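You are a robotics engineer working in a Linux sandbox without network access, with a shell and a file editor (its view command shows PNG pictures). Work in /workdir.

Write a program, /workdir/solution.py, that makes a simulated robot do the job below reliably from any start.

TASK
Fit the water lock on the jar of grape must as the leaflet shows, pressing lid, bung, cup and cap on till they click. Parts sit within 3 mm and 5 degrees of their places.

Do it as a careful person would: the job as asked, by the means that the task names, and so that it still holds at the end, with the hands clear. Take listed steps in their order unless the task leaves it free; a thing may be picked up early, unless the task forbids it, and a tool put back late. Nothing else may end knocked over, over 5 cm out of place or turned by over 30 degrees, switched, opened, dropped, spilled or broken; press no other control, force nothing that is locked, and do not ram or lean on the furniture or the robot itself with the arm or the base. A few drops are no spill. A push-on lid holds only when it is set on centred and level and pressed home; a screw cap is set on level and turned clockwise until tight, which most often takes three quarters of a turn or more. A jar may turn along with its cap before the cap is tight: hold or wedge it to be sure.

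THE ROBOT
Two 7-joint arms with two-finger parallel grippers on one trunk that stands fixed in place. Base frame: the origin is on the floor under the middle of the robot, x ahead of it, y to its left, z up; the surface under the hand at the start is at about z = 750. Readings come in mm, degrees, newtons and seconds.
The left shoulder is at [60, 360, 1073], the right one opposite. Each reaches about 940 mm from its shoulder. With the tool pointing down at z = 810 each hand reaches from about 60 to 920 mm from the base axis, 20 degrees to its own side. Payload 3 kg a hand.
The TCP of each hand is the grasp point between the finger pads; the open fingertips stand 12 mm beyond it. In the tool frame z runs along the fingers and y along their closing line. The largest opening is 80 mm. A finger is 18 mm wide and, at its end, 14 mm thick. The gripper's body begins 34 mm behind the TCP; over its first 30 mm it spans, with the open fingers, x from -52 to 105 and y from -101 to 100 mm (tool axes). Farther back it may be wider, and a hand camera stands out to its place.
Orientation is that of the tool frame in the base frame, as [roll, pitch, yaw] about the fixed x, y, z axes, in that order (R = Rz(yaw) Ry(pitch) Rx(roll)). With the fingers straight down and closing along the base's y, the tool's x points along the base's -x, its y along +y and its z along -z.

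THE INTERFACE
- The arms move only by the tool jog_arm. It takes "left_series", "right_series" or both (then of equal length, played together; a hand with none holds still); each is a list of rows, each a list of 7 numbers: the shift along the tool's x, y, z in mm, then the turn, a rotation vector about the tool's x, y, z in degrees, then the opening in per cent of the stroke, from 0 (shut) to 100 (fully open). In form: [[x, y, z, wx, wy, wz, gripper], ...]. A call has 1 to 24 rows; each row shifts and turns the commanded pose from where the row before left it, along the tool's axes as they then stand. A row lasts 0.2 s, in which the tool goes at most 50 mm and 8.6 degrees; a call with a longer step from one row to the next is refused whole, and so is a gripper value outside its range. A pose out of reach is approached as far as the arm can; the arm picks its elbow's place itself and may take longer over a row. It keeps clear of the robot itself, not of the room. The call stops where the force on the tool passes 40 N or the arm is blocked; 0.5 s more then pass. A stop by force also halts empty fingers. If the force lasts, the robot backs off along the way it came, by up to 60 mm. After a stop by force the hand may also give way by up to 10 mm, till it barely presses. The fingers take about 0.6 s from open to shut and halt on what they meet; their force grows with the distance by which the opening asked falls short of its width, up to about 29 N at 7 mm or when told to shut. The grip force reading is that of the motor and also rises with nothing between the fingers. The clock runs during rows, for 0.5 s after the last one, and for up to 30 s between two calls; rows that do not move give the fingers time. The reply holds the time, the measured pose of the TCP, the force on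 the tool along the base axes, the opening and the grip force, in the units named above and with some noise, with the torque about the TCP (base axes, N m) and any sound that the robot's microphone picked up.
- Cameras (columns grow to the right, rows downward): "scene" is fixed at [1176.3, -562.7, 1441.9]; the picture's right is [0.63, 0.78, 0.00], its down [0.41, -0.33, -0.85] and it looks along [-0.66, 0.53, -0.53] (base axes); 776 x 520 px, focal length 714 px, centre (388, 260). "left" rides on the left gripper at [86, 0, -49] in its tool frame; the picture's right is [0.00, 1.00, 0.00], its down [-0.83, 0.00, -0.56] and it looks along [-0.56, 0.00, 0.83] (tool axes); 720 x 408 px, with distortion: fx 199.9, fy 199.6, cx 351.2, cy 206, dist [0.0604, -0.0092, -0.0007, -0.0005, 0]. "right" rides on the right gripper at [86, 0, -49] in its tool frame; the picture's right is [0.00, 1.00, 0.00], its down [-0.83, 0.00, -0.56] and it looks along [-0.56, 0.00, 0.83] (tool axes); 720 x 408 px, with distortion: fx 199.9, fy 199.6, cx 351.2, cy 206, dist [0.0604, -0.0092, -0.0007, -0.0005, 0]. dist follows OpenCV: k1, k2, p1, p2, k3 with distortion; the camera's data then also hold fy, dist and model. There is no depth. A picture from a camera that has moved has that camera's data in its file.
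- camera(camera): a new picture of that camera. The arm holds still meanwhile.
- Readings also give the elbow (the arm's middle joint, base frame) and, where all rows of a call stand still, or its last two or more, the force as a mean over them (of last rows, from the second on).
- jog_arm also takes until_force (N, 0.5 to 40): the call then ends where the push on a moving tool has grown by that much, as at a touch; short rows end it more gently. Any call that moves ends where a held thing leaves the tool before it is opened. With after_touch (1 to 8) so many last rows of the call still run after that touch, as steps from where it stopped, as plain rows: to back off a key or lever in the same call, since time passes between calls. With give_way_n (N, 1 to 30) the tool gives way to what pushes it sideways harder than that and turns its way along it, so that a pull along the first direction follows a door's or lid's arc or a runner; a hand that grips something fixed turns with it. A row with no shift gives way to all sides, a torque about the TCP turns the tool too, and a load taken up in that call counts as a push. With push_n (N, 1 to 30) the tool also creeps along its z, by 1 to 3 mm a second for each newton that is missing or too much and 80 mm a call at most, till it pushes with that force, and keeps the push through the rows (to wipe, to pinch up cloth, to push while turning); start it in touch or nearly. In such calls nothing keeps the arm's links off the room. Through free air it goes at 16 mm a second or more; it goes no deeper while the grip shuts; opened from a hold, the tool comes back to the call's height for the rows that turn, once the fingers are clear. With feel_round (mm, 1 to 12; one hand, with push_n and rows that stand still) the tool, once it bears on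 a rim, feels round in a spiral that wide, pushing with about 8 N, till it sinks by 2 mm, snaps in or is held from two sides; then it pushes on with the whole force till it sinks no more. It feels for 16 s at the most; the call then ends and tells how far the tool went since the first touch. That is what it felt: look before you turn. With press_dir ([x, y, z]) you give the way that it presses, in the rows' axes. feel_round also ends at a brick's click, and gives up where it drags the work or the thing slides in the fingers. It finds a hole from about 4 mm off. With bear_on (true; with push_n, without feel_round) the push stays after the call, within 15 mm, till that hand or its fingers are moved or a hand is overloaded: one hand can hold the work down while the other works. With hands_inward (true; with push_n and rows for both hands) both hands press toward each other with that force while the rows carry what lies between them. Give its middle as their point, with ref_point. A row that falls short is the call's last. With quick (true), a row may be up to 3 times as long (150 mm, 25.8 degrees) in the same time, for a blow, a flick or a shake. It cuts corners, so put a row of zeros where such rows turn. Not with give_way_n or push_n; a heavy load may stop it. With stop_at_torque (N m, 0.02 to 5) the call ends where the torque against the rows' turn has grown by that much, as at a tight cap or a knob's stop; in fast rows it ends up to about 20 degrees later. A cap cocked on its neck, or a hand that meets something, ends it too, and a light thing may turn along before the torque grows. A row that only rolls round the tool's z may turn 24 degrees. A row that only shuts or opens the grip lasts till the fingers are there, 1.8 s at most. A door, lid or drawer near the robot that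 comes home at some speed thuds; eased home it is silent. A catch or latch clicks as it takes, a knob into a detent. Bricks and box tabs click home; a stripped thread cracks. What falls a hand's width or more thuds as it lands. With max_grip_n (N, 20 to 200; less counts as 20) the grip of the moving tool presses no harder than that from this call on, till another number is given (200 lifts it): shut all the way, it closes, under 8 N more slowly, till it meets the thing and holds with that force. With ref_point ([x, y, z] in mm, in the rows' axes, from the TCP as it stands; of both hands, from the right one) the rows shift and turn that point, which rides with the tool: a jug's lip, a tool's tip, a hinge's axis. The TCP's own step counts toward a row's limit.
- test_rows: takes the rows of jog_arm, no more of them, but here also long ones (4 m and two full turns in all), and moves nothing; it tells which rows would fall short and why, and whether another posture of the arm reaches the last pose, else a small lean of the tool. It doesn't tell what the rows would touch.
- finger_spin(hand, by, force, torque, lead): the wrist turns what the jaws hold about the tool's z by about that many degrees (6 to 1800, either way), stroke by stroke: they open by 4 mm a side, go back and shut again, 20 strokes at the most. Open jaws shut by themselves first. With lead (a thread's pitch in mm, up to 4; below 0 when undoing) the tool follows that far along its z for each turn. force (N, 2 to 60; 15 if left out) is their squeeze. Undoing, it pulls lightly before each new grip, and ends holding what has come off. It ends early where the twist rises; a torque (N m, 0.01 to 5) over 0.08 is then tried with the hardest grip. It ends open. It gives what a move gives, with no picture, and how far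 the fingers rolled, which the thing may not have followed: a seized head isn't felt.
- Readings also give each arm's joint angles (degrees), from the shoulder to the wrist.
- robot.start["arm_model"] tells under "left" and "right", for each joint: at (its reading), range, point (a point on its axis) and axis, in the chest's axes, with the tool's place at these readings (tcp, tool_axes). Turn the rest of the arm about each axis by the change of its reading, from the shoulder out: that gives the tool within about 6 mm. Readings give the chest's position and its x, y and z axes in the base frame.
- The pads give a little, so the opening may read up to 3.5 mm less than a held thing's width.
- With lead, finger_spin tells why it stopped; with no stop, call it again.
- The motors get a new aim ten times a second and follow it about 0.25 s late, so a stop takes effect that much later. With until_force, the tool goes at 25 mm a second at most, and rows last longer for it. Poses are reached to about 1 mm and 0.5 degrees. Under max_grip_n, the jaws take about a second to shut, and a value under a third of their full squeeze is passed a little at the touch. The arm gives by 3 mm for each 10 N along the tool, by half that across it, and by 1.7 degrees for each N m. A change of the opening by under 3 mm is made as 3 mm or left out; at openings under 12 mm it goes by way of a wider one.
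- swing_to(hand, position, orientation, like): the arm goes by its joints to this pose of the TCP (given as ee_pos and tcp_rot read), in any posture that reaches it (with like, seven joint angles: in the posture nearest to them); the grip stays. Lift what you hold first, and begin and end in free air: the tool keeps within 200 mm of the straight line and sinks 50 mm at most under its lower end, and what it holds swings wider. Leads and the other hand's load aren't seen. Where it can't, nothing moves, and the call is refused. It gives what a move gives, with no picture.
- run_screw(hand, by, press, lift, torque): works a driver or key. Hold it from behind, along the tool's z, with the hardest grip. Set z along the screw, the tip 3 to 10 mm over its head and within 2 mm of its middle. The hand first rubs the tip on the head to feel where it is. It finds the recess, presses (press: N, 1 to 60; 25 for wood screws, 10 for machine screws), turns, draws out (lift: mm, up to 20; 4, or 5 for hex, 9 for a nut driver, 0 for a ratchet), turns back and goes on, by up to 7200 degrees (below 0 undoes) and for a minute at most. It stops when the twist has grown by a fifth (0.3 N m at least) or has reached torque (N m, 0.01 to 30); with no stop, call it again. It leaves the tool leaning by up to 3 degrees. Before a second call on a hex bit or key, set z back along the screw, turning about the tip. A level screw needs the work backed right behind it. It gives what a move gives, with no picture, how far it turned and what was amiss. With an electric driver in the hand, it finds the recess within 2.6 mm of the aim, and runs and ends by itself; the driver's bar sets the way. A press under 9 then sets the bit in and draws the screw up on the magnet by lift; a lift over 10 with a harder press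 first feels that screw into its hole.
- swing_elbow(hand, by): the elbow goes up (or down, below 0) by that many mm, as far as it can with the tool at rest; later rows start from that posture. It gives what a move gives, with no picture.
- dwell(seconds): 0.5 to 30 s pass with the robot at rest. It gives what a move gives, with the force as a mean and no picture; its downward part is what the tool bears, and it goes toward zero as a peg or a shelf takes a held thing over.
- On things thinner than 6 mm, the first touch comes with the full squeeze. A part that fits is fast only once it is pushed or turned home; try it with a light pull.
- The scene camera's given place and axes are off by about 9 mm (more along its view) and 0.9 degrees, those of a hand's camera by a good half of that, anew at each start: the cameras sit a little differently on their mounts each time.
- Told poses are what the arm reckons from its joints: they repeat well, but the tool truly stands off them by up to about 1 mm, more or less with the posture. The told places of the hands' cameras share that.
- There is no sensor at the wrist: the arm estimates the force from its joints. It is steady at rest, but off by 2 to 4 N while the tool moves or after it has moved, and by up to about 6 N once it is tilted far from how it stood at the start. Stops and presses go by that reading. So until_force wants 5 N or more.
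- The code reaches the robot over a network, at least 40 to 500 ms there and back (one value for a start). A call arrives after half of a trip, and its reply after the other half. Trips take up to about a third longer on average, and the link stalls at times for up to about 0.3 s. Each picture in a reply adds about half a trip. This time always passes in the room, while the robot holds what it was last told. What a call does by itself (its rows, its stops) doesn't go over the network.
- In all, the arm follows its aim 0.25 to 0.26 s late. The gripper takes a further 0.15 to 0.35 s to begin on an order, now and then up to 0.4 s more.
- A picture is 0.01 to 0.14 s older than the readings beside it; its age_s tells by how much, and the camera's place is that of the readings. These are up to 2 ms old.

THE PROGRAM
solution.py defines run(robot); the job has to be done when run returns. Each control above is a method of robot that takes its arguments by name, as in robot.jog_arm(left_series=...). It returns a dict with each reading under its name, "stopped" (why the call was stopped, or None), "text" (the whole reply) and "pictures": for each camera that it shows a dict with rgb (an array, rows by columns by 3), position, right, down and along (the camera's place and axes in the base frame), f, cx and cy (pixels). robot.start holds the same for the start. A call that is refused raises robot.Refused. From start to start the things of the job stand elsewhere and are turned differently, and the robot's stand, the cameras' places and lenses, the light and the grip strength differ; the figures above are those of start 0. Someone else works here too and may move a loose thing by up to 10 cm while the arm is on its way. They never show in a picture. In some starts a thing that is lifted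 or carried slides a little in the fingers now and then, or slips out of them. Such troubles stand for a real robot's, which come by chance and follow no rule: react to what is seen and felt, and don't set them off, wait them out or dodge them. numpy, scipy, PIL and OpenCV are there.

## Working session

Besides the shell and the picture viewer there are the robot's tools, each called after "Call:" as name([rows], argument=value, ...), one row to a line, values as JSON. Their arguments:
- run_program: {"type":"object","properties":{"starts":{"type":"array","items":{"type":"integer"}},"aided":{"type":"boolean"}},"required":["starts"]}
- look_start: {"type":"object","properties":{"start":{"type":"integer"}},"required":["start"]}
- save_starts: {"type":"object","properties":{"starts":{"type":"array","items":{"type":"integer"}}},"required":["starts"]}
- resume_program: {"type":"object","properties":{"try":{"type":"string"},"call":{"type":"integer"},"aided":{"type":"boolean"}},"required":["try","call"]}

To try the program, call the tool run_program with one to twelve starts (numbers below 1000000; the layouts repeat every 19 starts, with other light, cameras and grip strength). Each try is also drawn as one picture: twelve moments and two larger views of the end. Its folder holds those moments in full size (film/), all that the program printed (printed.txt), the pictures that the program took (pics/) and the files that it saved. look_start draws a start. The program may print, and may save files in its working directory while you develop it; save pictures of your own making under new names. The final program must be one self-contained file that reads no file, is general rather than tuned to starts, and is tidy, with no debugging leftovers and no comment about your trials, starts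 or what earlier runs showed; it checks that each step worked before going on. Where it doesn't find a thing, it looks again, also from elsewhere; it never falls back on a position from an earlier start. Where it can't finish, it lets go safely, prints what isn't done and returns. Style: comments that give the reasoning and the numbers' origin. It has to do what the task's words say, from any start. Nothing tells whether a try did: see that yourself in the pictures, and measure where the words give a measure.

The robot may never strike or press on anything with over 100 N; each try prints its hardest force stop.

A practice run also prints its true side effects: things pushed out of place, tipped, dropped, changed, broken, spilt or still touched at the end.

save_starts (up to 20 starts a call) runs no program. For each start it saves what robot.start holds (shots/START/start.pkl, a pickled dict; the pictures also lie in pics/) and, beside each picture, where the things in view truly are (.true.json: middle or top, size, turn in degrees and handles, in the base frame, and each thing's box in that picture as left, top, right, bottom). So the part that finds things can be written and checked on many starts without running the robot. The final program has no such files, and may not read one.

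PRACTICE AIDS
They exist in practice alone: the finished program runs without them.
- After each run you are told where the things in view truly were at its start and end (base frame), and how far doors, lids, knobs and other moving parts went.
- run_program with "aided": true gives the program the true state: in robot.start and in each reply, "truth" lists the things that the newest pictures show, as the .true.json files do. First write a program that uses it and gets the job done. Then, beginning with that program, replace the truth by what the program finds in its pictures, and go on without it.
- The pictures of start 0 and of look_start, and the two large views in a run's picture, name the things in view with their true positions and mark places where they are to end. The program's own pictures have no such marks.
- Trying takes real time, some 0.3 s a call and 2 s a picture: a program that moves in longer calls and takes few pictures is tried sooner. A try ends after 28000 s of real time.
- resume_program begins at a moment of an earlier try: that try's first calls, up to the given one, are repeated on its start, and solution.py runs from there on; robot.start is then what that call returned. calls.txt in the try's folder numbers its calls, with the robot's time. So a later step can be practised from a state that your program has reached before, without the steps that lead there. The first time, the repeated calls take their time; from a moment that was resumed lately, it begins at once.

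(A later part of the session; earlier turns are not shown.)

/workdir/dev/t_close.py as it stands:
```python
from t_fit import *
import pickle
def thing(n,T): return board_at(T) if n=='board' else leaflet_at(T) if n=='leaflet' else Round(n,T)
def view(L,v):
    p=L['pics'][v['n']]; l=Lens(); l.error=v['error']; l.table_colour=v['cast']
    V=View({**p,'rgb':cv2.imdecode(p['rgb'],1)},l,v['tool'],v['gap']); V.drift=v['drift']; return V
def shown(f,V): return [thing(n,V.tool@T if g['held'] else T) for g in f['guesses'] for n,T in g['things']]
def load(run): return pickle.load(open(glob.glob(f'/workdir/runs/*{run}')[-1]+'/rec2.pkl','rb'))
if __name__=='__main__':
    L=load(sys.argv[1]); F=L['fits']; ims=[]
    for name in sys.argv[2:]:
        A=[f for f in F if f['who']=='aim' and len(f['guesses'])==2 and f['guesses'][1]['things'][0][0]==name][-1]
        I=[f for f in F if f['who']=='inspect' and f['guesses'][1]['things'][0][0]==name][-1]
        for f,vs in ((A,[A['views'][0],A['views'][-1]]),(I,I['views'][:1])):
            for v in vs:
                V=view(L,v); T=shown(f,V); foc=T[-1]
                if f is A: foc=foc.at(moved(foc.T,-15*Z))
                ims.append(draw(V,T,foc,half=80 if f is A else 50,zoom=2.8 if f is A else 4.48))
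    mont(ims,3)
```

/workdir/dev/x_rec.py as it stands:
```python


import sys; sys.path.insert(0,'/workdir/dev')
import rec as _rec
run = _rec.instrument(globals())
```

```bash
cd /workdir/dev; python - <<'E'
from t_close import *
for run in ('021_start114','021_start127'):
    L=load(run); log=L['log']; print(run)
    for e in L['events']:
        if e['m'] in('hand_over','put_down'):
            print(e['m'],e['args'],e['i0'],e['i1'],e['truth']['cap'])
            if e['m']=='hand_over':
              for i in range(e['i0'],e['i1']):
                n,kw,_,d=log[i]
                if 'left_ee_pos' in d: print('  ',i,n,np.round(d['left_ee_pos']),d['left_finger_gap'],np.round(d['left_wrist_force']),np.round(d['right_ee_pos']),d['right_finger_gap'],np.round(d['right_wrist_force']),(d['stopped'] or '')[:60],d['text'].splitlines()[-1][:60] if not d['text'].splitlines()[-1].startswith('chest') else '')
    for i,(n,kw,_,d) in enumerate(log):
        if 'left the tool' in (d.get('stopped') or ''): print('slip',i,n)
E
```

```text
021_start114
hand_over ['left', 'right'] 47 68 {'name': 'vented cap', 'centre': [449.0, 7.0, 1101.0], 'size': [48.0, 48.0, 14.0], 'yaw': 179.0, 'tilt': 90, 'foot_top_z': [1068.0, 1134.0]}
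   47 swing_to [562. 107. 982.] 47.1 [-1.  2.  1.] [ 508. -472. 1179.] 80.0 [-2.  0. -3.]  
   48 swing_to [ 441.   25. 1160.] 47.1 [1. 1. 0.] [ 508. -472. 1179.] 80.0 [-1.  0. -1.]  
   49 swing_to [ 451.   17. 1100.] 47.1 [-2.  4.  4.] [ 508. -472. 1179.] 80.0 [ 1. -0. -2.]  
   50 swing_to [ 450.   17. 1100.] 47.1 [-2.  4.  3.] [ 475. -250. 1099.] 80.0 [ 0. -1. -2.]  
   51 swing_to [ 450.   17. 1100.] 47.1 [-1.  3.  3.] [ 450. -120. 1100.] 80.0 [ 3. -0. -2.]  
   52 jog_arm [ 450.   17. 1100.] 47.1 [-1.  3.  3.] [ 450. -120. 1100.] 68.0 [ 3. -0. -3.]  
   53 jog_arm [ 450.   17. 1100.] 47.1 [-1.  3.  3.] [ 450. -120. 1100.] 68.0 [ 3. -0. -3.]  
   54 jog_arm [ 450.   17. 1100.] 47.1 [-1.  3.  3.] [ 450. -120. 1100.] 68.0 [ 3. -0. -3.]  
   55 jog_arm [ 450.   17. 1100.] 47.1 [-1.  3.  3.] [ 450. -120. 1100.] 68.0 [ 3. -0. -3.]  
   57 jog_arm [ 450.   17. 1100.] 47.1 [-1.  3.  3.] [ 450.  -30. 1100.] 68.0 [ 4. -1. -1.]  
   58 jog_arm [ 450.   17. 1100.] 47.1 [-2.  3.  3.] [ 450.  -30. 1100.] 68.0 [ 3.  0. -3.]  
   59 jog_arm [ 450.   17. 1100.] 47.1 [-2.  2.  3.] [4.49e+02 1.00e+00 1.10e+03] 68.0 [ 2. -1. -4.]  
   60 jog_arm [ 449.   17. 1100.] 47.1 [-5.  2.  3.] [ 450.   -0. 1100.] 47.2 [ 5.  1. -3.]  
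   61 jog_arm [ 449.   17. 1100.] 47.1 [-5.  2.  3.] [ 450.   -0. 1100.] 47.2 [ 5.  1. -3.]  
   62 jog_arm [ 450.   17. 1101.] 68.1 [-1.  1.  3.] [ 449.    0. 1100.] 47.2 [ 1.  0. -3.]  
   63 jog_arm [ 450.   17. 1101.] 68.1 [-2.  2.  3.] [ 449.    0. 1100.] 47.2 [ 1.  0. -3.]  
   64 jog_arm [ 451.  137. 1101.] 68.1 [-1.  1.  2.] [ 449.    0. 1100.] 47.2 [ 1.  1. -4.]  
   65 jog_arm [ 451.  137. 1100.] 68.1 [-1.  1.  2.] [ 449.    0. 1100.] 47.2 [ 1.  1. -4.]  
   66 jog_arm [ 451.  137. 1100.] 68.1 [-1.  1.  2.] [ 449.    0. 1100.] 47.2 [ 1.  1. -3.]  
021_start127
hand_over ['right', 'left'] 48 71 {'name': 'vented cap', 'centre': [450.0, -7.0, 951.0], 'size': [48.0, 48.0, 14.0], 'yaw': -179.0, 'tilt': 90, 'foot_top_z': [920.0, 981.0]}
   48 swing_to [ 508.  472. 1179.] 80.0 [-0.  0.  1.] [480. -95. 873.] 47.4 [-0.  2. -0.]  
   49 swing_to [ 508.  472. 1179.] 80.0 [0. 1. 0.] [ 441.  -23. 1011.] 47.4 [0. 2. 0.]  
   50 swing_to [ 507.  472. 1179.] 80.0 [-0.  0.  0.] [450. -15. 951.] 47.4 [ 1.  3. -1.]  
   51 swing_to [ 477.  249. 1023.] 80.0 [-2.  5. -3.] [450. -15. 951.] 47.4 [ 2.  2. -0.]  
   52 swing_to [450. 120. 950.] 80.0 [-1.  5. -2.] [450. -15. 951.] 47.4 [ 0.  2. -1.]  
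   53 jog_arm [450. 120. 950.] 68.1 [-1.  4. -2.] [450. -15. 951.] 47.4 [ 0.  2. -0.]  
   54 jog_arm [450. 120. 950.] 68.1 [-1.  4. -2.] [450. -15. 951.] 47.4 [ 0.  2. -0.]  
   55 jog_arm [450. 120. 950.] 68.1 [-1.  4. -2.] [450. -15. 951.] 47.4 [ 0.  2. -0.]  
   56 jog_arm [450. 120. 950.] 68.1 [-1.  4. -2.] [450. -15. 951.] 47.4 [ 0.  2. -0.]  
   58 jog_arm [450.  30. 950.] 68.1 [-4.  6. -5.] [450. -15. 951.] 47.4 [-0.  2. -0.]  
   59 jog_arm [450.  29. 950.] 68.1 [-3.  6. -5.] [450. -16. 951.] 47.4 [0. 2. 0.]  
   60 jog_arm [450.  31. 950.] 68.1 [-4.  5. -5.] [450. -15. 951.] 47.4 [ 0.  2. -0.]  
   61 jog_arm [450.  29. 950.] 68.1 [-4.  6. -5.] [450. -15. 951.] 47.4 [ 0.  2. -0.]  
   62 jog_arm [450.   0. 950.] 68.1 [-2.  6. -4.] [450. -15. 951.] 47.4 [0. 2. 0.]  
   63 jog_arm [450.   0. 950.] 47.4 [ 1.  6. -4.] [449. -16. 950.] 47.4 [-2.  1.  0.]  
   64 jog_arm [450.   0. 950.] 47.4 [ 1.  6. -4.] [449. -16. 950.] 47.4 [-2.  1. -0.]  
   65 jog_arm [450.   0. 950.] 47.4 [-1.  6. -4.] [450. -15. 951.] 68.3 [ 0.  2. -0.]  
   66 jog_arm [450.   0. 950.] 47.4 [-1.  6. -4.] [450. -15. 951.] 68.3 [ 0.  2. -0.]  
   67 jog_arm [450.   0. 950.] 47.4 [-1.  6. -4.] [ 452. -135.  951.] 68.3 [-0.  2. -0.]  
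   68 jog_arm [450.   0. 950.] 47.4 [-1.  6. -4.] [ 452. -135.  951.] 68.3 [ 0.  2. -0.]  
   69 jog_arm [450.   0. 950.] 47.4 [-1.  6. -4.] [ 452. -135.  951.] 68.3 [ 0.  2. -0.]  
put_down ['cap', ('left', 0.0, 0)] 71 84 {'name': 'vented cap', 'centre': [580.0, -177.0, 765.0], 'size': [48.0, 48.0, 14.0], 'yaw': -138.0, 'tilt': 180, 'foot_top_z': [758.0, 772.0]}
slip 133 jog_arm
```

View /workdir/runs/021_start114/film.png

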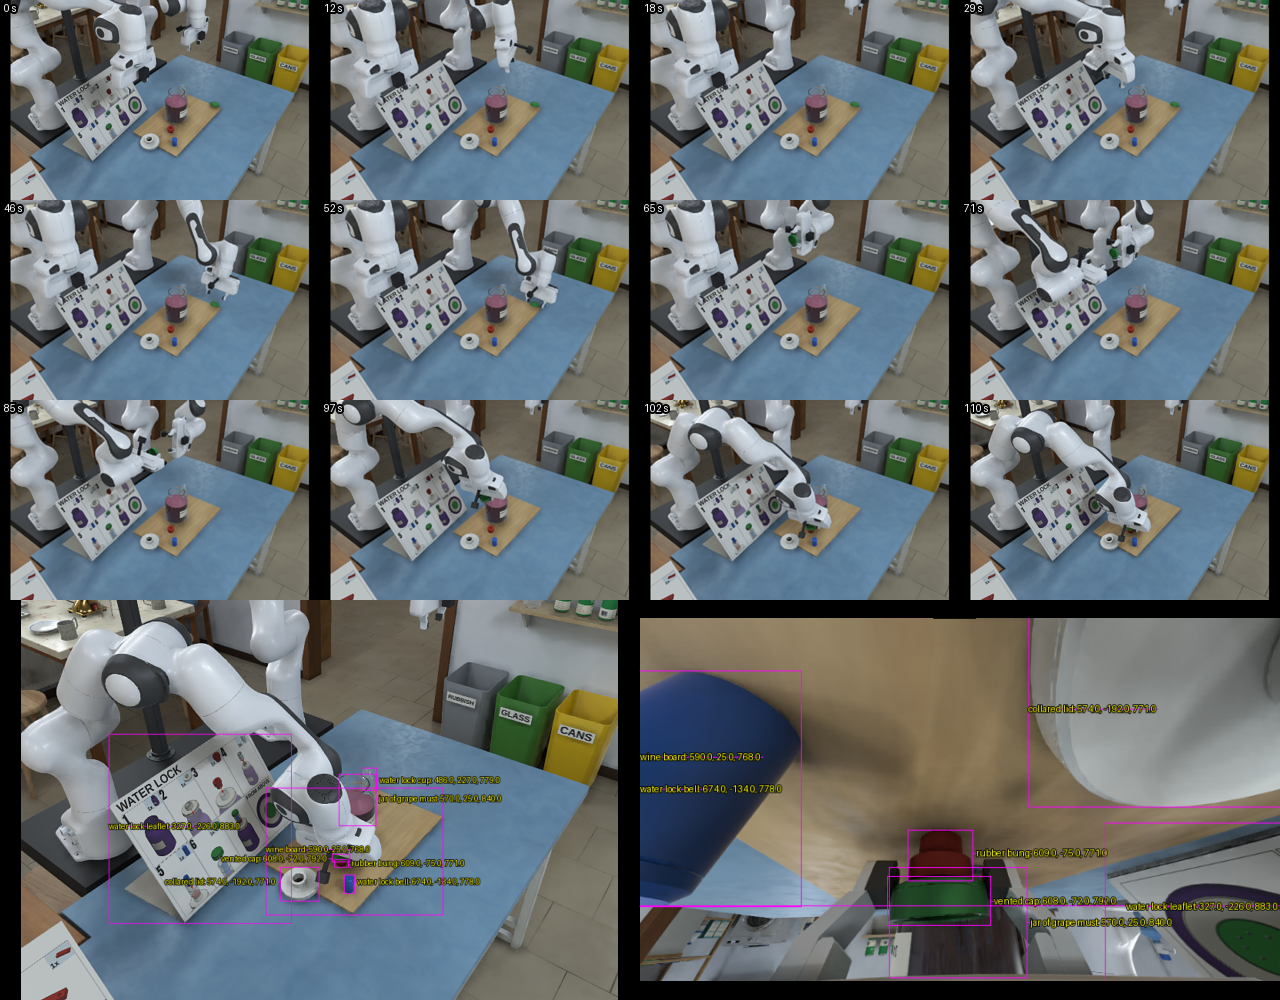

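```bash
cd /workdir; ls; ls dev; wc -l dev/p*.py; cat dev/build.sh dev/with.sh
```

```text
dev
pics
runs
shots
solution.py
start0
__pycache__
a.txt
b.txt
base.py
build.sh
data.py
leaf.png
m0.png
m1.png
m2.png
m3.png
m4.png
mont.py
p1.py
p2.py
p3.py
p4.py
p5.py
p6.py
p7.py
p8.py
parts.png
rec.py
replay.py
scenes.pkl
t_cap.py
t_cap2.py
t_close.py
t_col.py
t_col2.py
t_crop.py
t_dbg.py
t_ends.py
t_find.py
t_fit.py
t_hand.py
t_hand2.py
t_held.py
t_insp.py
t_job.py
t_kill.py
t_leaf.py
t_leaf2.py
t_leaf3.py
t_leaf4.py
t_lvl.py
t_margin.py
t_meet.py
t_nudge.py
t_overlay.py
t_plan.py
t_raw.py
t_run.py
t_scene.py
t_shape.py
t_show.py
t_slide.py
t_slip.py
t_sq.py
t_sq2.py
t_top.py
t_vote.py
t_why.py
t_why2.py
t_x.py
t_y.py
v.png
v2.png
with.sh
x_flip.py
x_off.py
x_probe.py
x_rec.py
x_survey.py
    88 dev/p1.py
   185 dev/p2.py
   128 dev/p3.py
   226 dev/p4.py
   307 dev/p5.py
   237 dev/p6.py
   134 dev/p7.py
   682 dev/p8.py
  1987 total
#!/bin/sh
# build.sh dev -> with recorder; build.sh -> final
cd /workdir/dev
python - "$1" <<'P'
import sys,glob
s='\n\n\n'.join(open(f).read().strip('\n') for f in sorted(glob.glob('p[0-9].py')))+'\n'
if sys.argv[1]=='dev': s+=open('x_rec.py').read()
open('/workdir/solution.py','w').write(s)
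compile(s,'solution.py','exec')
P
#!/bin/sh
cd /workdir/dev; ./build.sh dev; python - "$@" <<'P'
import sys
s=open('/workdir/solution.py').read(); i=s.index("import sys; sys.path.insert")
open('/workdir/solution.py','w').write(s[:i]+''.join(open(f).read()+'\n' for f in sys.argv[1:])+s[i:])
P
```

```bash
cd /workdir/dev; cat p1*.py p2*.py p3*.py p4*.py
```

```text
"""Fit the water lock on the jar of grape must.

The leaflet's order: lid on the jar, bung into the lid's collar, the cup's stem into the bung,
bell (closed end up) into the cup, cap on the cup.  All but the bell are pressed till they click.

Every part is round, so each is modelled as a few coaxial tubes.  The same models serve to
measure a part (their edges are fitted to the hand cameras' pictures), to tell what hides what,
and to keep the hand and arm clear.  Units are mm, degrees, newtons and pixels; a pose is a
4 x 4 matrix, in the base frame unless said otherwise.
"""
import contextlib
import itertools
from collections import namedtuple

import cv2
import numpy as np
from scipy import linalg, ndimage
from scipy.spatial.transform import Rotation

# ------------------------------------------------------------------------------------ geometry

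X, Y, Z = np.eye(3)


def unit(v):
    return v / np.maximum(np.linalg.norm(v, axis=-1, keepdims=True), 1e-9)


def pose(rotation=np.eye(3), position=(0, 0, 0)):
    rotation, position = np.asarray(rotation, float), np.asarray(position, float)
    T = np.zeros(np.broadcast_shapes(rotation.shape[:-2], position.shape[:-1]) + (4, 4))
    T[..., :3, :3], T[..., :3, 3], T[..., 3, 3] = rotation, position, 1
    return T


def shift(v):
    return pose(position=v)


def turn(axis, degrees):
    """The pose that turns about an axis through the origin; degrees may be an array."""
    angle = np.radians(np.asarray(degrees, float))[..., None, None]
    K = np.cross(np.eye(3), axis)
    return pose(np.eye(3) + np.sin(angle) * K + (1 - np.cos(angle)) * (K @ K))


def moved(T, v):
    """T shifted by v along the base's axes."""
    return shift(v) @ T


def apply(T, points):
    return points @ np.swapaxes(T[..., :3, :3], -1, -2) + T[..., None, :3, 3]


inv = np.linalg.inv


def angle_between(a, b):
    return np.degrees(np.arccos(np.clip(np.sum(unit(a) * unit(b), -1), -1, 1)))


def tool_down(yaw, tilt):
    """Fingers down, camera toward the robot at yaw 0; a tilt above 0 lowers the camera's side."""
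    return turn(Z, yaw) @ pose(np.diag([-1.0, 1, -1])) @ turn(Y, -np.asarray(tilt, float))


def blend(A, B, count):
    """count poses evenly along the straight way from A (left out) to B."""
    u = np.arange(1, count + 1)[:, None] / count
    w = Rotation.from_matrix(A[:3, :3].T @ B[:3, :3]).as_rotvec()
    return pose(A[:3, :3] @ Rotation.from_rotvec(u * w).as_matrix(),
                A[:3, 3] + u * (B[:3, 3] - A[:3, 3]))


def gap_between(A, B):
    """How far two poses lie apart: (mm, degrees)."""
    return (np.linalg.norm(A[:3, 3] - B[:3, 3]),
            np.degrees(Rotation.from_matrix(A[:3, :3].T @ B[:3, :3]).magnitude()))


def ring(radius, z, count=16):
    a = np.linspace(0, 2 * np.pi, count, endpoint=False)
    return np.column_stack([radius * np.cos(a), radius * np.sin(a), np.full(count, z)])


def disc(radius, z):
    return np.vstack([ring(radius * k / 3, z, 6 * k) for k in (1, 2, 3)])
# -------------------------------------------------------------------------------------- things

TABLE = 750.0                # the task's height of the work surface
BOARD = TABLE + 8            # top of the wine board

# Tubes as (inner radius, outer radius, from, to) up the part's own axis, as the part sits in the
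# finished lock.  The sizes were measured in close pictures and with the jaws.
TUBES = {
    "jar": [(0, 56, 0, 128), (0, 50, 128, 142), (0, 41, 142, 165)],
    "lid": [(41.5, 44.6, 0, 10), (13, 44.6, 10, 12.5), (13, 19, 12.5, 29)],
    "bung": [(4.9, 12.55, 0, 13.7), (4.9, 17, 13.7, 26)],
    "cup": [(0, 4.2, 0, 26), (0, 20.7, 26, 29), (19.5, 20.7, 29, 81)],
    "bell": [(9.7, 11.25, 0, 38), (0, 11.25, 38, 40)],
    "cap": [(21.7, 24, 0, 11), (0, 24, 11, 14)],
    "holder": [(5.5, 18, 0, 28)],
}
# Dark lines as (radius, height): the glass jar's rim and the clear cup's fill line.
LINES = {"jar": [(38.9, 166)], "cup": [(20.8, 54)]}
BEVEL = 0.8                  # the parts' edges are broken by about this much
# Height of each part's foot over the jar's foot when the part is home.
SEAT = {"lid": 155.0, "bung": 170.0, "cup": 171.0, "bell": 200.5, "cap": 241.0}
ORDER = list(SEAT)
# The band that the jaws take, as (radius, from, to), and the least and the wanted length of it
# on the pads.  The bell is taken by its very top: the fingers must stay out of the cup.
BAND = {"lid": (19, 13, 29, 9, 13), "bung": (17, 14, 26, 6, 9), "cup": (21, 26, 81, 12, 18),
        "bell": (11.5, 0, 40, 6, 8), "cap": (24, 0, 14, 7, 10)}


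class Round:
    """A round thing: coaxial tubes about the z of its pose T."""

    def __init__(self, name, T):
        self.name, self.T = name, T
        self.tubes = np.array(TUBES[name], float)
        self.radius, self.height = self.tubes[:, 1].max(), self.tubes[:, 3].max()

    @property
    def axis(self):
        return self.T[:3, 2]

    @property
    def middle(self):
        return self.T[:3, 3] + self.axis * self.height / 2

    @property
    def top(self):
        return self.T[:3, 3] + self.axis * self.height

    def at(self, T):
        return Round(self.name, T)

    def distance(self, points):
        """Signed distance from the thing, its hollows counted as filled."""
        p = apply(inv(self.T), points)
        r, h = np.hypot(p[..., 0], p[..., 1]), p[..., 2]
        best = np.inf
        for _, r1, h0, h1 in self.tubes:
            a, b = r - r1, np.maximum(h0 - h, h - h1)
            best = np.minimum(best, np.where((a > 0) & (b > 0), np.hypot(a, b), np.maximum(a, b)))
        return best

    def hides(self, eye, points, grow=0.0):
        """Which of the points the thing, grown by so much, hides from the eye."""
        o = apply(inv(self.T), eye[None])[0]
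        d = apply(inv(self.T), points) - o
        a = d[:, 0] ** 2 + d[:, 1] ** 2 + 1e-12
        mid = -(d[:, :2] @ o[:2]) / a
        miss = o[:2] @ o[:2] - a * mid ** 2       # squared distance of the ray from the axis
        dz = np.where(np.abs(d[:, 2]) < 1e-9, 1e-9, d[:, 2])
        hit = np.zeros(len(points), bool)
        for r0, r1, h0, h1 in self.tubes:
            ta, tb = (h0 - grow - o[2]) / dz, (h1 + grow - o[2]) / dz
            half = np.sqrt(np.maximum((r1 + grow) ** 2 - miss, 0) / a)
            t0 = np.maximum(np.maximum(np.minimum(ta, tb), mid - half), 0)
            t1 = np.minimum(np.minimum(np.maximum(ta, tb), mid + half), 1)
            bore = np.sqrt(np.maximum(max(r0 - grow, 0) ** 2 * (r0 > 0) - miss, 0) / a)
            hit |= (t1 > t0) & ((t0 < mid - bore) | (t1 > mid + bore))
        return hit

    def corners(self):
        """The convex corners of its profile: radius, height, and which way each faces in both."""
        def solid(r, h):
            return any(r0 < r < r1 and h0 < h < h1 for r0, r1, h0, h1 in self.tubes)

        return [(r, h, out, up) for r0, r1, h0, h1 in self.tubes
                for r, out in ((r0, -1), (r1, 1)) for h, up in ((h0, -1), (h1, 1))
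                if r and not solid(r - 0.01 * out, h + 0.01 * up)]

    def edges(self, eye, spacing):
        """Points on its rims, walls' outlines and dark lines; for each its direction, the shift
        to where its bevelled edge shows, and whether it is a dark line."""
        o = apply(inv(self.T), eye[None])[0]
        bare_glass = self.name == "jar"           # it has no edges to rely on
        rings = [(r, h, 0, 0) for r, h in LINES.get(self.name, [])]
        found = []
        for r, h, out, up in rings + ([] if bare_glass else self.corners()):
            radial = ring(1, 0, max(12, int(2 * np.pi * r / spacing)))
            points, along = r * radial + h * Z, np.cross(Z, radial)
            # The line of sight passes a corner where it leaves both faces on the same side.
            normal = unit(np.cross(points - o, along))
            a, b = out * np.sum(normal * radial, 1), up * normal[:, 2]
            cut = BEVEL * (a * b > 0) * np.sign(a) * np.minimum(np.abs(a), np.abs(b))
            found.append((points, along, -cut[:, None] * normal, np.full(len(a), out == 0)))
        for _, r, h0, h1 in [] if bare_glass else self.tubes:
            if np.hypot(o[0], o[1]) > 1.05 * r:
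                count = max(1, int((h1 - h0) / spacing))
                h = h0 + (np.arange(count) + 0.5) * (h1 - h0) / count
                for side in (-1, 1):
                    a = np.arctan2(o[1], o[0]) + side * np.arccos(r / np.hypot(o[0], o[1]))
                    found.append((np.outer(h, Z) + [r * np.cos(a), r * np.sin(a), 0],
                                  np.tile(Z, (count, 1)), np.zeros((count, 3)), np.zeros(count, bool)))
        points, along, inset, dark = map(np.concatenate, zip(*found))
        return apply(self.T, points), along @ self.T[:3, :3].T, inset @ self.T[:3, :3].T, dark

    def balls(self):
        """Balls (x, y, z, radius) in its own frame that cover it, for carrying it past things."""
        return np.array([[(r - 4) * np.cos(a), (r - 4) * np.sin(a), h, 7]
                         for _, r, h0, h1 in self.tubes for h in np.arange(h0 + 3, h1 + 1, 10)
                         for a in np.linspace(0, 2 * np.pi, int(r / 2) + 1, endpoint=False)])

    def lowest(self):
        """Height of its lowest point."""
        lean = np.sqrt(max(0.0, 1 - self.axis[2] ** 2))
        return self.T[2, 3] + min(h * self.axis[2] - r * lean
                                  for _, r, h0, h1 in self.tubes for h in (h0, h1))


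class Block:
    """A convex thing with flat faces: a section in x and z, drawn out along y."""

    def __init__(self, name, T, section, width):
        self.name, self.T = name, T
        self.section, self.width = np.array(section, float), width
        step = np.roll(self.section, -1, 0) - self.section
        normals = unit(np.column_stack([step[:, 1], 0 * step[:, 0], -step[:, 0]]))
        self.normals = np.vstack([normals, Y, -Y])
        self.offsets = np.r_[np.sum(normals[:, ::2] * self.section, 1), width / 2, width / 2]

    @property
    def middle(self):
        return self.T[:3, 3]

    def at(self, T):
        return Block(self.name, T, self.section, self.width)

    def distance(self, points):
        p = apply(inv(self.T), points)
        depth = p @ self.normals.T - self.offsets
        x, z, outside = p[..., 0], p[..., 2], np.inf
        for (x0, z0), (dx, dz) in zip(self.section, np.roll(self.section, -1, 0) - self.section):
            u = np.clip(((x - x0) * dx + (z - z0) * dz) / (dx * dx + dz * dz), 0, 1)
            outside = np.minimum(outside, np.hypot(x - x0 - u * dx, z - z0 - u * dz))
        outside = np.hypot(outside * (depth[..., :-2].max(-1) > 0), depth[..., -2:].max(-1).clip(0))
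        return np.where(outside > 0, outside, depth.max(-1))

    def hides(self, eye, points, grow=0.0):
        start = apply(inv(self.T), eye[None]) @ self.normals.T - self.offsets - grow
        rate = (points - eye) @ self.T[:3, :3] @ self.normals.T + 1e-12
        t = -start / rate
        return (np.where(rate < 0, t, 0).max(1).clip(0) < np.where(rate > 0, t, 1).min(1).clip(None, 1))

    def edges(self, eye, spacing):
        """Points on the outline of its first face (the board's top, the leaflet's page)."""
        (x0, z0), (x1, z1) = self.section[:2]
        w = self.width / 2
        corners = np.array([[x0, -w, z0], [x1, -w, z1], [x1, w, z1], [x0, w, z0]])
        points, along = [], []
        for a, b in zip(corners, np.roll(corners, -1, 0)):
            count = max(4, int(np.linalg.norm(b - a) / (3 * spacing)))
            points.append(a + np.outer((np.arange(count) + 0.5) / count, b - a))
            along.append(np.tile(unit(b - a), (count, 1)))
        points = apply(self.T, np.vstack(points))
        return points, np.vstack(along) @ self.T[:3, :3].T, 0 * points, np.zeros(len(points), bool)


def board_at(T):
    """The wine board: 260 x 420 x 8."""
    return Block("board", T, [(130, 8), (-130, 8), (-130, 0), (130, 0)], 420)


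def leaflet_at(T):
    """The leaflet: a leaning A3 page on a stand 193 deep and 265 high; it faces its own +x."""
    return Block("leaflet", T, [(0, 0), (-134, 265), (-193, 0)], 420)


# ---------------------------------------------------------------------------- the robot's shape

HANDS = ("left", "right")
SIDE = {"left": 1, "right": -1}
CAMERA_AT = np.array([86.0, 0, -49])            # the hand camera in the tool frame, as given
CAMERA_ALONG = unit(np.array([-0.56, 0, 0.83]))
FINGER_TIP, FINGER_HALF = 12.0, 9.0             # tips beyond the TCP; half a finger's width


def other(hand):
    return HANDS[1 - HANDS.index(hand)]


def grid_of_balls(xs, ys, zs, radius):
    return [(x, y, z, radius) for x in xs for y in ys for z in zs]


def finger_balls(gap):
    """Balls (x, y, z, radius) in the tool frame that fill both fingers at an opening."""
    one = np.array(grid_of_balls((-7.5, 0, 7.5), (1.5, 7, 12.5), (10.5, 5, -1), 2.0)
                   + grid_of_balls((-3, 3), (8,), (-6,), 7.5)
                   + grid_of_balls((-3, 3), (13,), (-15,), 8.0)
                   + grid_of_balls((-3, 3), (18,), (-26,), 9.0)) + [0, gap / 2, 0, 0]
    return np.vstack([one, one * [1, -1, 1, 1]])


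def hand_balls(hand):
    """The same for the gripper's body, camera and last wrist link, with 3 mm to spare."""
    return np.array(
        grid_of_balls((-11, 11), np.linspace(-89, 89, 11), (-47,), 16)           # body, low end
        + grid_of_balls((-16, 16), np.linspace(-85, 85, 9), (-70, -90, -108), 19)
        + grid_of_balls((-41,), (-7, 7), (-48, -64, -80), 14)                    # box on its back
        + [(90, 0, -56, 25), (70, 0, -72, 14), (55, 0, -83, 14), (40, 0, -94, 14)]    # camera
        + grid_of_balls((0,), (0,), (-128, -160, -190, -220, -250), 51)          # wrist
        + grid_of_balls((-14, 14), (SIDE[hand] * 42, SIDE[hand] * 62), (-128,), 31), float)


class Arm:
    """Kinematics of one arm from robot.start["arm_model"]; every method takes batches."""

    def __init__(self, hand, start):
        model = start["arm_model"][hand]
        chest = pose(np.array(start["chest axes"]).T, start["chest position"])
        self.hand = hand
        self.zero = np.array(model["at"])
        self.low, self.high = np.array(model["range"]).T
        self.points = apply(chest, np.array(model["point"]))
        self.axes = unit(np.array(model["axis"]) @ chest[:3, :3].T)
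        self.tool = chest @ pose(Rotation.from_matrix(np.array(model["tool_axes"]).T).as_matrix(),
                                 model["tcp"])
        self.shoulder = self.points[0]

    def forward(self, q):
        """Tool poses, and a point and the axis of each joint."""
        T, points, axes = np.tile(np.eye(4), (len(q), 1, 1)), [], []
        for j, (point, axis) in enumerate(zip(self.points, self.axes)):
            points.append(T[:, :3, :3] @ point + T[:, :3, 3])
            axes.append(T[:, :3, :3] @ axis)
            T = T @ shift(point) @ turn(axis, q[:, j] - self.zero[j]) @ shift(-point)
        return T @ self.tool, np.stack(points, 1), np.stack(axes, 1)

    def jacobian(self, q):
        """Tool poses and Jacobians; 300 mm count as much as one radian."""
        T, points, axes = self.forward(q)
        sweep = np.cross(axes, T[:, None, :3, 3] - points) / 300
        return T, np.concatenate([sweep, axes], 2).transpose(0, 2, 1)

    def solve(self, goals, q, steps=12, centre=0.0):
        """Joint angles for the goals by least joint motion from q, as the arm itself goes;
        centre also draws the joints away from their ends.  Gives them and which goals are met."""
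        q = np.array(np.broadcast_to(q, (len(goals), 7)), float)
        middle, half = (self.low + self.high) / 2, (self.high - self.low) / 2
        for step in range(steps + 1):
            T, J = self.jacobian(q)
            twist = Rotation.from_matrix(goals[:, :3, :3] @ T[:, :3, :3].transpose(0, 2, 1))
            error = np.hstack([(goals - T)[:, :3, 3] / 300, twist.as_rotvec()])
            if step == steps:
                return q, np.linalg.norm(error, axis=1) < 0.002
            pull = -centre * (step < steps - 5) * ((q - middle) / half) ** 5
            rest = error[..., None] - J @ pull[..., None]
            Jt = J.transpose(0, 2, 1)
            dq = pull + (Jt @ np.linalg.solve(J @ Jt + 1e-3 * np.eye(6), rest))[..., 0]
            dq *= np.minimum(1, 0.4 / np.abs(dq).max(1).clip(1e-9))[:, None]
            q = np.clip(q + np.degrees(dq), self.low + 4, self.high - 4)

    def seeds(self, goals, swivel):
        """Elbow-up postures that point at the goals, with the last joint turned to suit."""
        wrist = goals[:, :3, 3] - 200 * goals[:, :3, 2] - self.shoulder
        bearing = -SIDE[self.hand] * np.degrees(np.arctan2(wrist[:, 1], wrist[:, 0]))
        q = np.tile([0, 15.0, swivel, 100, 0, 65, 0], (len(goals), 1))
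        q[:, 0] = bearing - swivel
        T, _, axes = self.forward(q)
        have, want, axis = T[:, :3, 1], goals[:, :3, 1], axes[:, 6]
        roll = np.degrees(np.arctan2(np.sum(np.cross(have, want) * axis, 1), np.sum(have * want, 1)))
        middle = (self.low[6] + self.high[6]) / 2
        q[:, 6] = (roll - middle + 180) % 360 - 180 + middle
        return np.clip(q, self.low + 4, self.high - 4)

    def strain(self, q):
        """A cost that is 0 for an easy posture and grows near joint ends and singular postures."""
        room = np.minimum(q - self.low, self.high - q).min(1)
        weakest = np.linalg.svd(self.jacobian(q)[1], compute_uv=False)[:, -1]
        return 3 * np.clip(1 - room / 25, 0, 1) ** 2 + 8 * np.clip(1 - weakest / 0.3, 0, 1) ** 2

    def balls(self, q):
        """Tool poses, and balls that cover the links from the wrist to the shoulder."""
        T, points, axes = self.forward(q)
        shoulder, elbow, wrist = points[:, 0], points[:, 3], points[:, 4]
        fore = axes[:, 4] * np.sign(np.sum(axes[:, 4] * (wrist - elbow), 1))[:, None]
        # The forearm bulges 130 mm to the inner side at the wrist, along the wrist's hinge.
        inner = axes[:, 5] * -SIDE[self.hand] * np.sign(self.axes[5, 1])
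        balls = [(wrist + inner * side - fore * back, radius) for side, back, radius in (
            (0, 0, 62), (45, 0, 58), (80, 0, 56), (80, 50, 54), (65, 100, 54), (45, 150, 58),
            (15, 200, 66), (0, 260, 66), (0, 320, 68), (0, 384, 72))]
        balls += [((wrist + T[:, :3, 3] - 207 * T[:, :3, 2]) / 2, 58)]
        balls += [(elbow + axes[:, 3] * side, 70) for side in (-50, 50)]
        balls += [(shoulder + u * (points[:, 2] - shoulder), 85) for u in (0, 0.33, 0.67, 1)]
        return T, np.stack([c for c, _ in balls], 1), np.array([r for _, r in balls], float)


def clearance(centres, radii, things):
    """Least distance of each batch of balls from the table and the things."""
    distance = centres[..., 2] - TABLE
    for thing in things:
        distance = np.minimum(distance, thing.distance(centres))
    return (distance - radii).min(-1)


# -------------------------------------------------------------------------------------- motion


class Trouble(Exception):
    """A step did not go as planned; the text says what was seen or felt."""


class NoWay(Trouble):
    """No clear way to a posture was found; nothing has moved."""


class Balls:
    """An obstacle made of balls: the arm that is not at work."""
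    name = "other arm"

    def __init__(self, centres, radii):
        self.centres, self.radii = centres, radii

    def distance(self, points):
        squares = (np.sum(points ** 2, -1)[..., None] - 2 * points @ self.centres.T
                   + np.sum(self.centres ** 2, -1))
        return (np.sqrt(squares.clip(0)) - self.radii).min(-1)


class Driver:
    """Moves the arms and keeps the newest readings."""
    OPEN = 80.0
    # Elbow up and the hand high beside its own shoulder, out of the other arm's way.
    PARKED = np.array([-14.0, -18, 0, 122, 0, 76, -14])

    def __init__(self, robot):
        self.robot, self.now = robot, robot.start
        self.arms = {hand: Arm(hand, robot.start) for hand in HANDS}
        self.asked = {hand: min(self.gap(hand), self.OPEN) for hand in HANDS}
        self.load = dict.fromkeys(HANDS)         # the held part, posed in the tool frame
        self.clicks = 0

    # -- readings
    def tool(self, hand):
        rotation = Rotation.from_euler("xyz", self.now[hand + "_tcp_rot"], degrees=True)
        return pose(rotation.as_matrix(), self.now[hand + "_ee_pos"])

    def joints(self, hand):
        return np.array(self.now[hand + "_joint angles"])

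    def gap(self, hand):
        return self.now[hand + "_finger_gap"]

    def grips(self, hand, name):
        """Whether the jaws are shut on a part: the pads give by 1 mm, soft parts by up to 8 more."""
        return self.asked[hand] == 0 and -11 < self.gap(hand) - 2 * BAND[name][0] < 2.5

    def call(self, control, **arguments):
        """Use one of the robot's controls, and keep its readings and what it heard."""
        try:
            reply = getattr(self.robot, control)(**arguments)
        except self.robot.Refused as refusal:
            raise Trouble(f"{control} was refused: {refusal}") from None
        if "left_ee_pos" in reply:
            self.now = reply
        # A part snaps as it goes home and pops if it comes out again.
        heard = "".join(line for line in reply["text"].splitlines() if line.startswith("heard"))
        self.clicks += heard.count("snap") - heard.count("pop")
        return reply

    # -- what is free
    def idle_arm(self, hand, parked=False):
        q = self.PARKED if parked else self.joints(other(hand))
        T, centres, radii = self.arms[other(hand)].balls(q[None])
        gripper = np.array([(0, y, z, 55) for y in (-60, 0, 60) for z in (-20, -80, -140)]
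                           + [(85, 0, -60, 40), (0, 0, -200, 55), (0, 0, -250, 55)], float)
        return Balls(np.vstack([centres[0], apply(T[0], gripper[:, :3])]),
                     np.r_[radii, gripper[:, 3]] + 15)

    @staticmethod
    def hand_room(hand, tools, things, gap, load=None):
        """Clearance of the hand, and of what it holds, at these tool poses."""
        balls = [hand_balls(hand), finger_balls(gap)]
        if load is not None:
            balls.append(load.balls())
            balls[-1][:, :3] = apply(load.T, balls[-1][:, :3])
        balls = np.vstack(balls)
        return clearance(apply(tools, balls[:, :3]), balls[:, 3], things)

    def link_room(self, hand, q, things):
        """Clearance of the arm's links, less 8 mm as the arm picks its own elbow place."""
        _, centres, radii = self.arms[hand].balls(q)
        return clearance(centres, radii + 8, things)

    def postures(self, hand, goals, things):
        """The easiest clear posture for each tool pose, and its cost (inf where there is none)."""
        arm = self.arms[hand]
        swivels = (0, -45, 45, 80)
        seeds = np.vstack([arm.seeds(goals, swivel) for swivel in swivels])
        q, met = arm.solve(np.tile(goals, (len(swivels), 1, 1)), seeds, 30, 0.15)
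        cost = self.posture_cost(hand, q, met, things) + 0.3 * np.abs(q[:, 2]) / 45
        q, cost = q.reshape(len(swivels), -1, 7), cost.reshape(len(swivels), -1)
        best, each = cost.argmin(0), np.arange(len(goals))
        return q[best, each], cost[best, each]

    def posture_cost(self, hand, q, met, things):
        room = self.link_room(hand, q, things + [self.idle_arm(hand, parked=True)])
        cost = self.arms[hand].strain(q) + np.clip(1 - room / 25, 0, 1)
        # Under 40 degrees of bend the elbow is near its stretched, singular posture.
        return np.where(met & (room > 0) & (q[:, 3] > 40), cost, np.inf)

    def follow(self, hand, q, waypoints, things):
        """Postures after straight moves through batches of tool poses, and the worst cost."""
        worst = np.zeros(len(q))
        for goals in waypoints:
            q, met = self.arms[hand].solve(goals, q, 8)
            worst = np.maximum(worst, self.posture_cost(hand, q, met, things))
        return q, worst

    # -- moves
    def jog(self, hand, rows, **options):
        for first in range(0, len(rows), 24):
            series = {hand + "_series": [[float(v) for v in row] for row in rows[first:first + 24]]}
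            stopped = self.call("jog_arm", **series, **options)["stopped"]
            if stopped:
                return stopped
        return None

    def still(self, hand, count):
        return [[0, 0, 0, 0, 0, 0, self.asked[hand] / self.OPEN * 100]] * count

    def line(self, hand, goal, step=25.0, **options):
        """Go straight to a tool pose in rows of so many mm; gives why it stopped, if it did."""
        here = self.tool(hand)
        mm, degrees = gap_between(here, goal)
        way = np.concatenate([here[None], blend(here, goal, int(max(mm / step, degrees / 5)) + 1)])
        steps = inv(way[:-1]) @ way[1:]
        turns = Rotation.from_matrix(steps[:, :3, :3]).as_rotvec(degrees=True)
        opening = self.still(hand, 1)[0][6]
        return self.jog(hand, [[*s[:3, 3], *w, opening] for s, w in zip(steps, turns)], **options)

    def settle(self, hand, goal, within=0.35):
        """Go to a tool pose in free air and work off what the joints' friction leaves over."""
        for _ in range(4):
            mm, degrees = gap_between(self.tool(hand), goal)
            if mm < within and degrees < 0.4:
                return
            if self.line(hand, goal):
                break
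        if gap_between(self.tool(hand), goal)[0] > 2.5:
            raise Trouble(f"the {hand} hand did not reach its pose")

    def jaws(self, hand, gap):
        self.asked[hand] = min(gap, self.OPEN)
        self.jog(hand, self.still(hand, 1))
        self.jog(hand, self.still(hand, 1))      # the pads spring back, and the reading with them

    def press(self, hand, newtons, rows, **options):
        """Push straight down with a force while so many rows pass."""
        down = (-Z @ self.tool(hand)[:3, :3]).tolist()
        self.jog(hand, self.still(hand, rows), push_n=newtons, press_dir=down, **options)

    def way_room(self, hand, corners, things):
        """Clearances along a way that runs straight in the joints from corner to corner."""
        q = np.vstack([np.linspace(a, b, int(np.abs(b - a).max() / 1.5) + 2)
                       for a, b in zip(corners, corners[1:])])
        things = things + [self.idle_arm(hand)]
        tools = self.arms[hand].forward(q)[0]
        return np.minimum(self.link_room(hand, q, things),
                          self.hand_room(hand, tools, things, self.gap(hand), self.load[hand]))

    def find_way(self, hand, goal, things):
        """Corners of a clear way to a posture: straight, else over raised or random ones."""
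        arm, here = self.arms[hand], self.joints(hand)
        random = np.random.default_rng(0)

        def raised(q, by):
            T = arm.forward(q[None])[0][0]
            inward = unit((arm.shoulder - T[:3, 3]) * [1, 1, 0])
            return arm.solve(moved(T, by * (Z + 0.2 * inward))[None], q)[0][0]

        def ways():
            yield []
            for a, b in ((0, 60), (60, 0), (130, 0), (0, 130), (130, 60), (60, 130), (220, 60),
                         (60, 220), (250, 250)):
                yield [raised(q, by) for q, by in ((here, a), (goal, b)) if by]
            for _ in range(60):
                a, b = (raised(q, random.uniform(0, 250)) for q in (here, goal))
                middle = (a + b) / 2 + random.normal(0, 15, 7) - [0, 15, 0, 0, 0, 0, 0]
                yield [a, np.clip(middle, arm.low + 10, arm.high - 10), b]

        best, best_score = None, -np.inf
        for between in ways():
            corners = [here] + between + [goal]
            room = self.way_room(hand, corners, things)
            # Wanted: 25 mm all the way, but no more than the ends have close to the ends.
            ramp = 2.0 * np.arange(len(room)) - 2
            wanted = np.minimum(25, np.minimum(room[0] + ramp, room[-1] + ramp[::-1]))
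            score = (room - wanted).min()
            if score >= 0:
                return corners
            if score > best_score and room.min() >= min(6, room[0] - 1, room[-1] - 1):
                best, best_score = corners, score
        if best is None:
            raise NoWay(f"the {hand} arm has no clear way")
        return best

    def travel(self, hand, goal, things):
        """Swing the arm to a posture through free air."""
        corners = self.find_way(hand, goal, things)
        for a, b in zip(corners, corners[1:]):
            # Short legs keep each swing close to the way that was checked.
            legs = int((np.abs(b - a) / [35, 35, 45, 35, 60, 45, 100]).max()) + 1
            for q in np.linspace(a, b, legs + 1)[1:]:
                T = self.arms[hand].forward(q[None])[0][0]
                angles = Rotation.from_matrix(T[:3, :3]).as_euler("xyz", degrees=True)
                stopped = self.call("swing_to", hand=hand, position=T[:3, 3].tolist(),
                                    orientation=angles.tolist(), like=q.tolist())["stopped"]
                if stopped:
                    raise Trouble(f"a swing of the {hand} arm stopped: {stopped}")

    def park(self, hand, things):
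        if np.abs(self.joints(hand) - self.PARKED).max() > 6:
            self.travel(hand, self.PARKED, things)

    def bring(self, hand, goal, things):
        """Park the other arm, then swing this one to a posture."""
        self.park(other(hand), things)
        self.travel(hand, goal, things)
```

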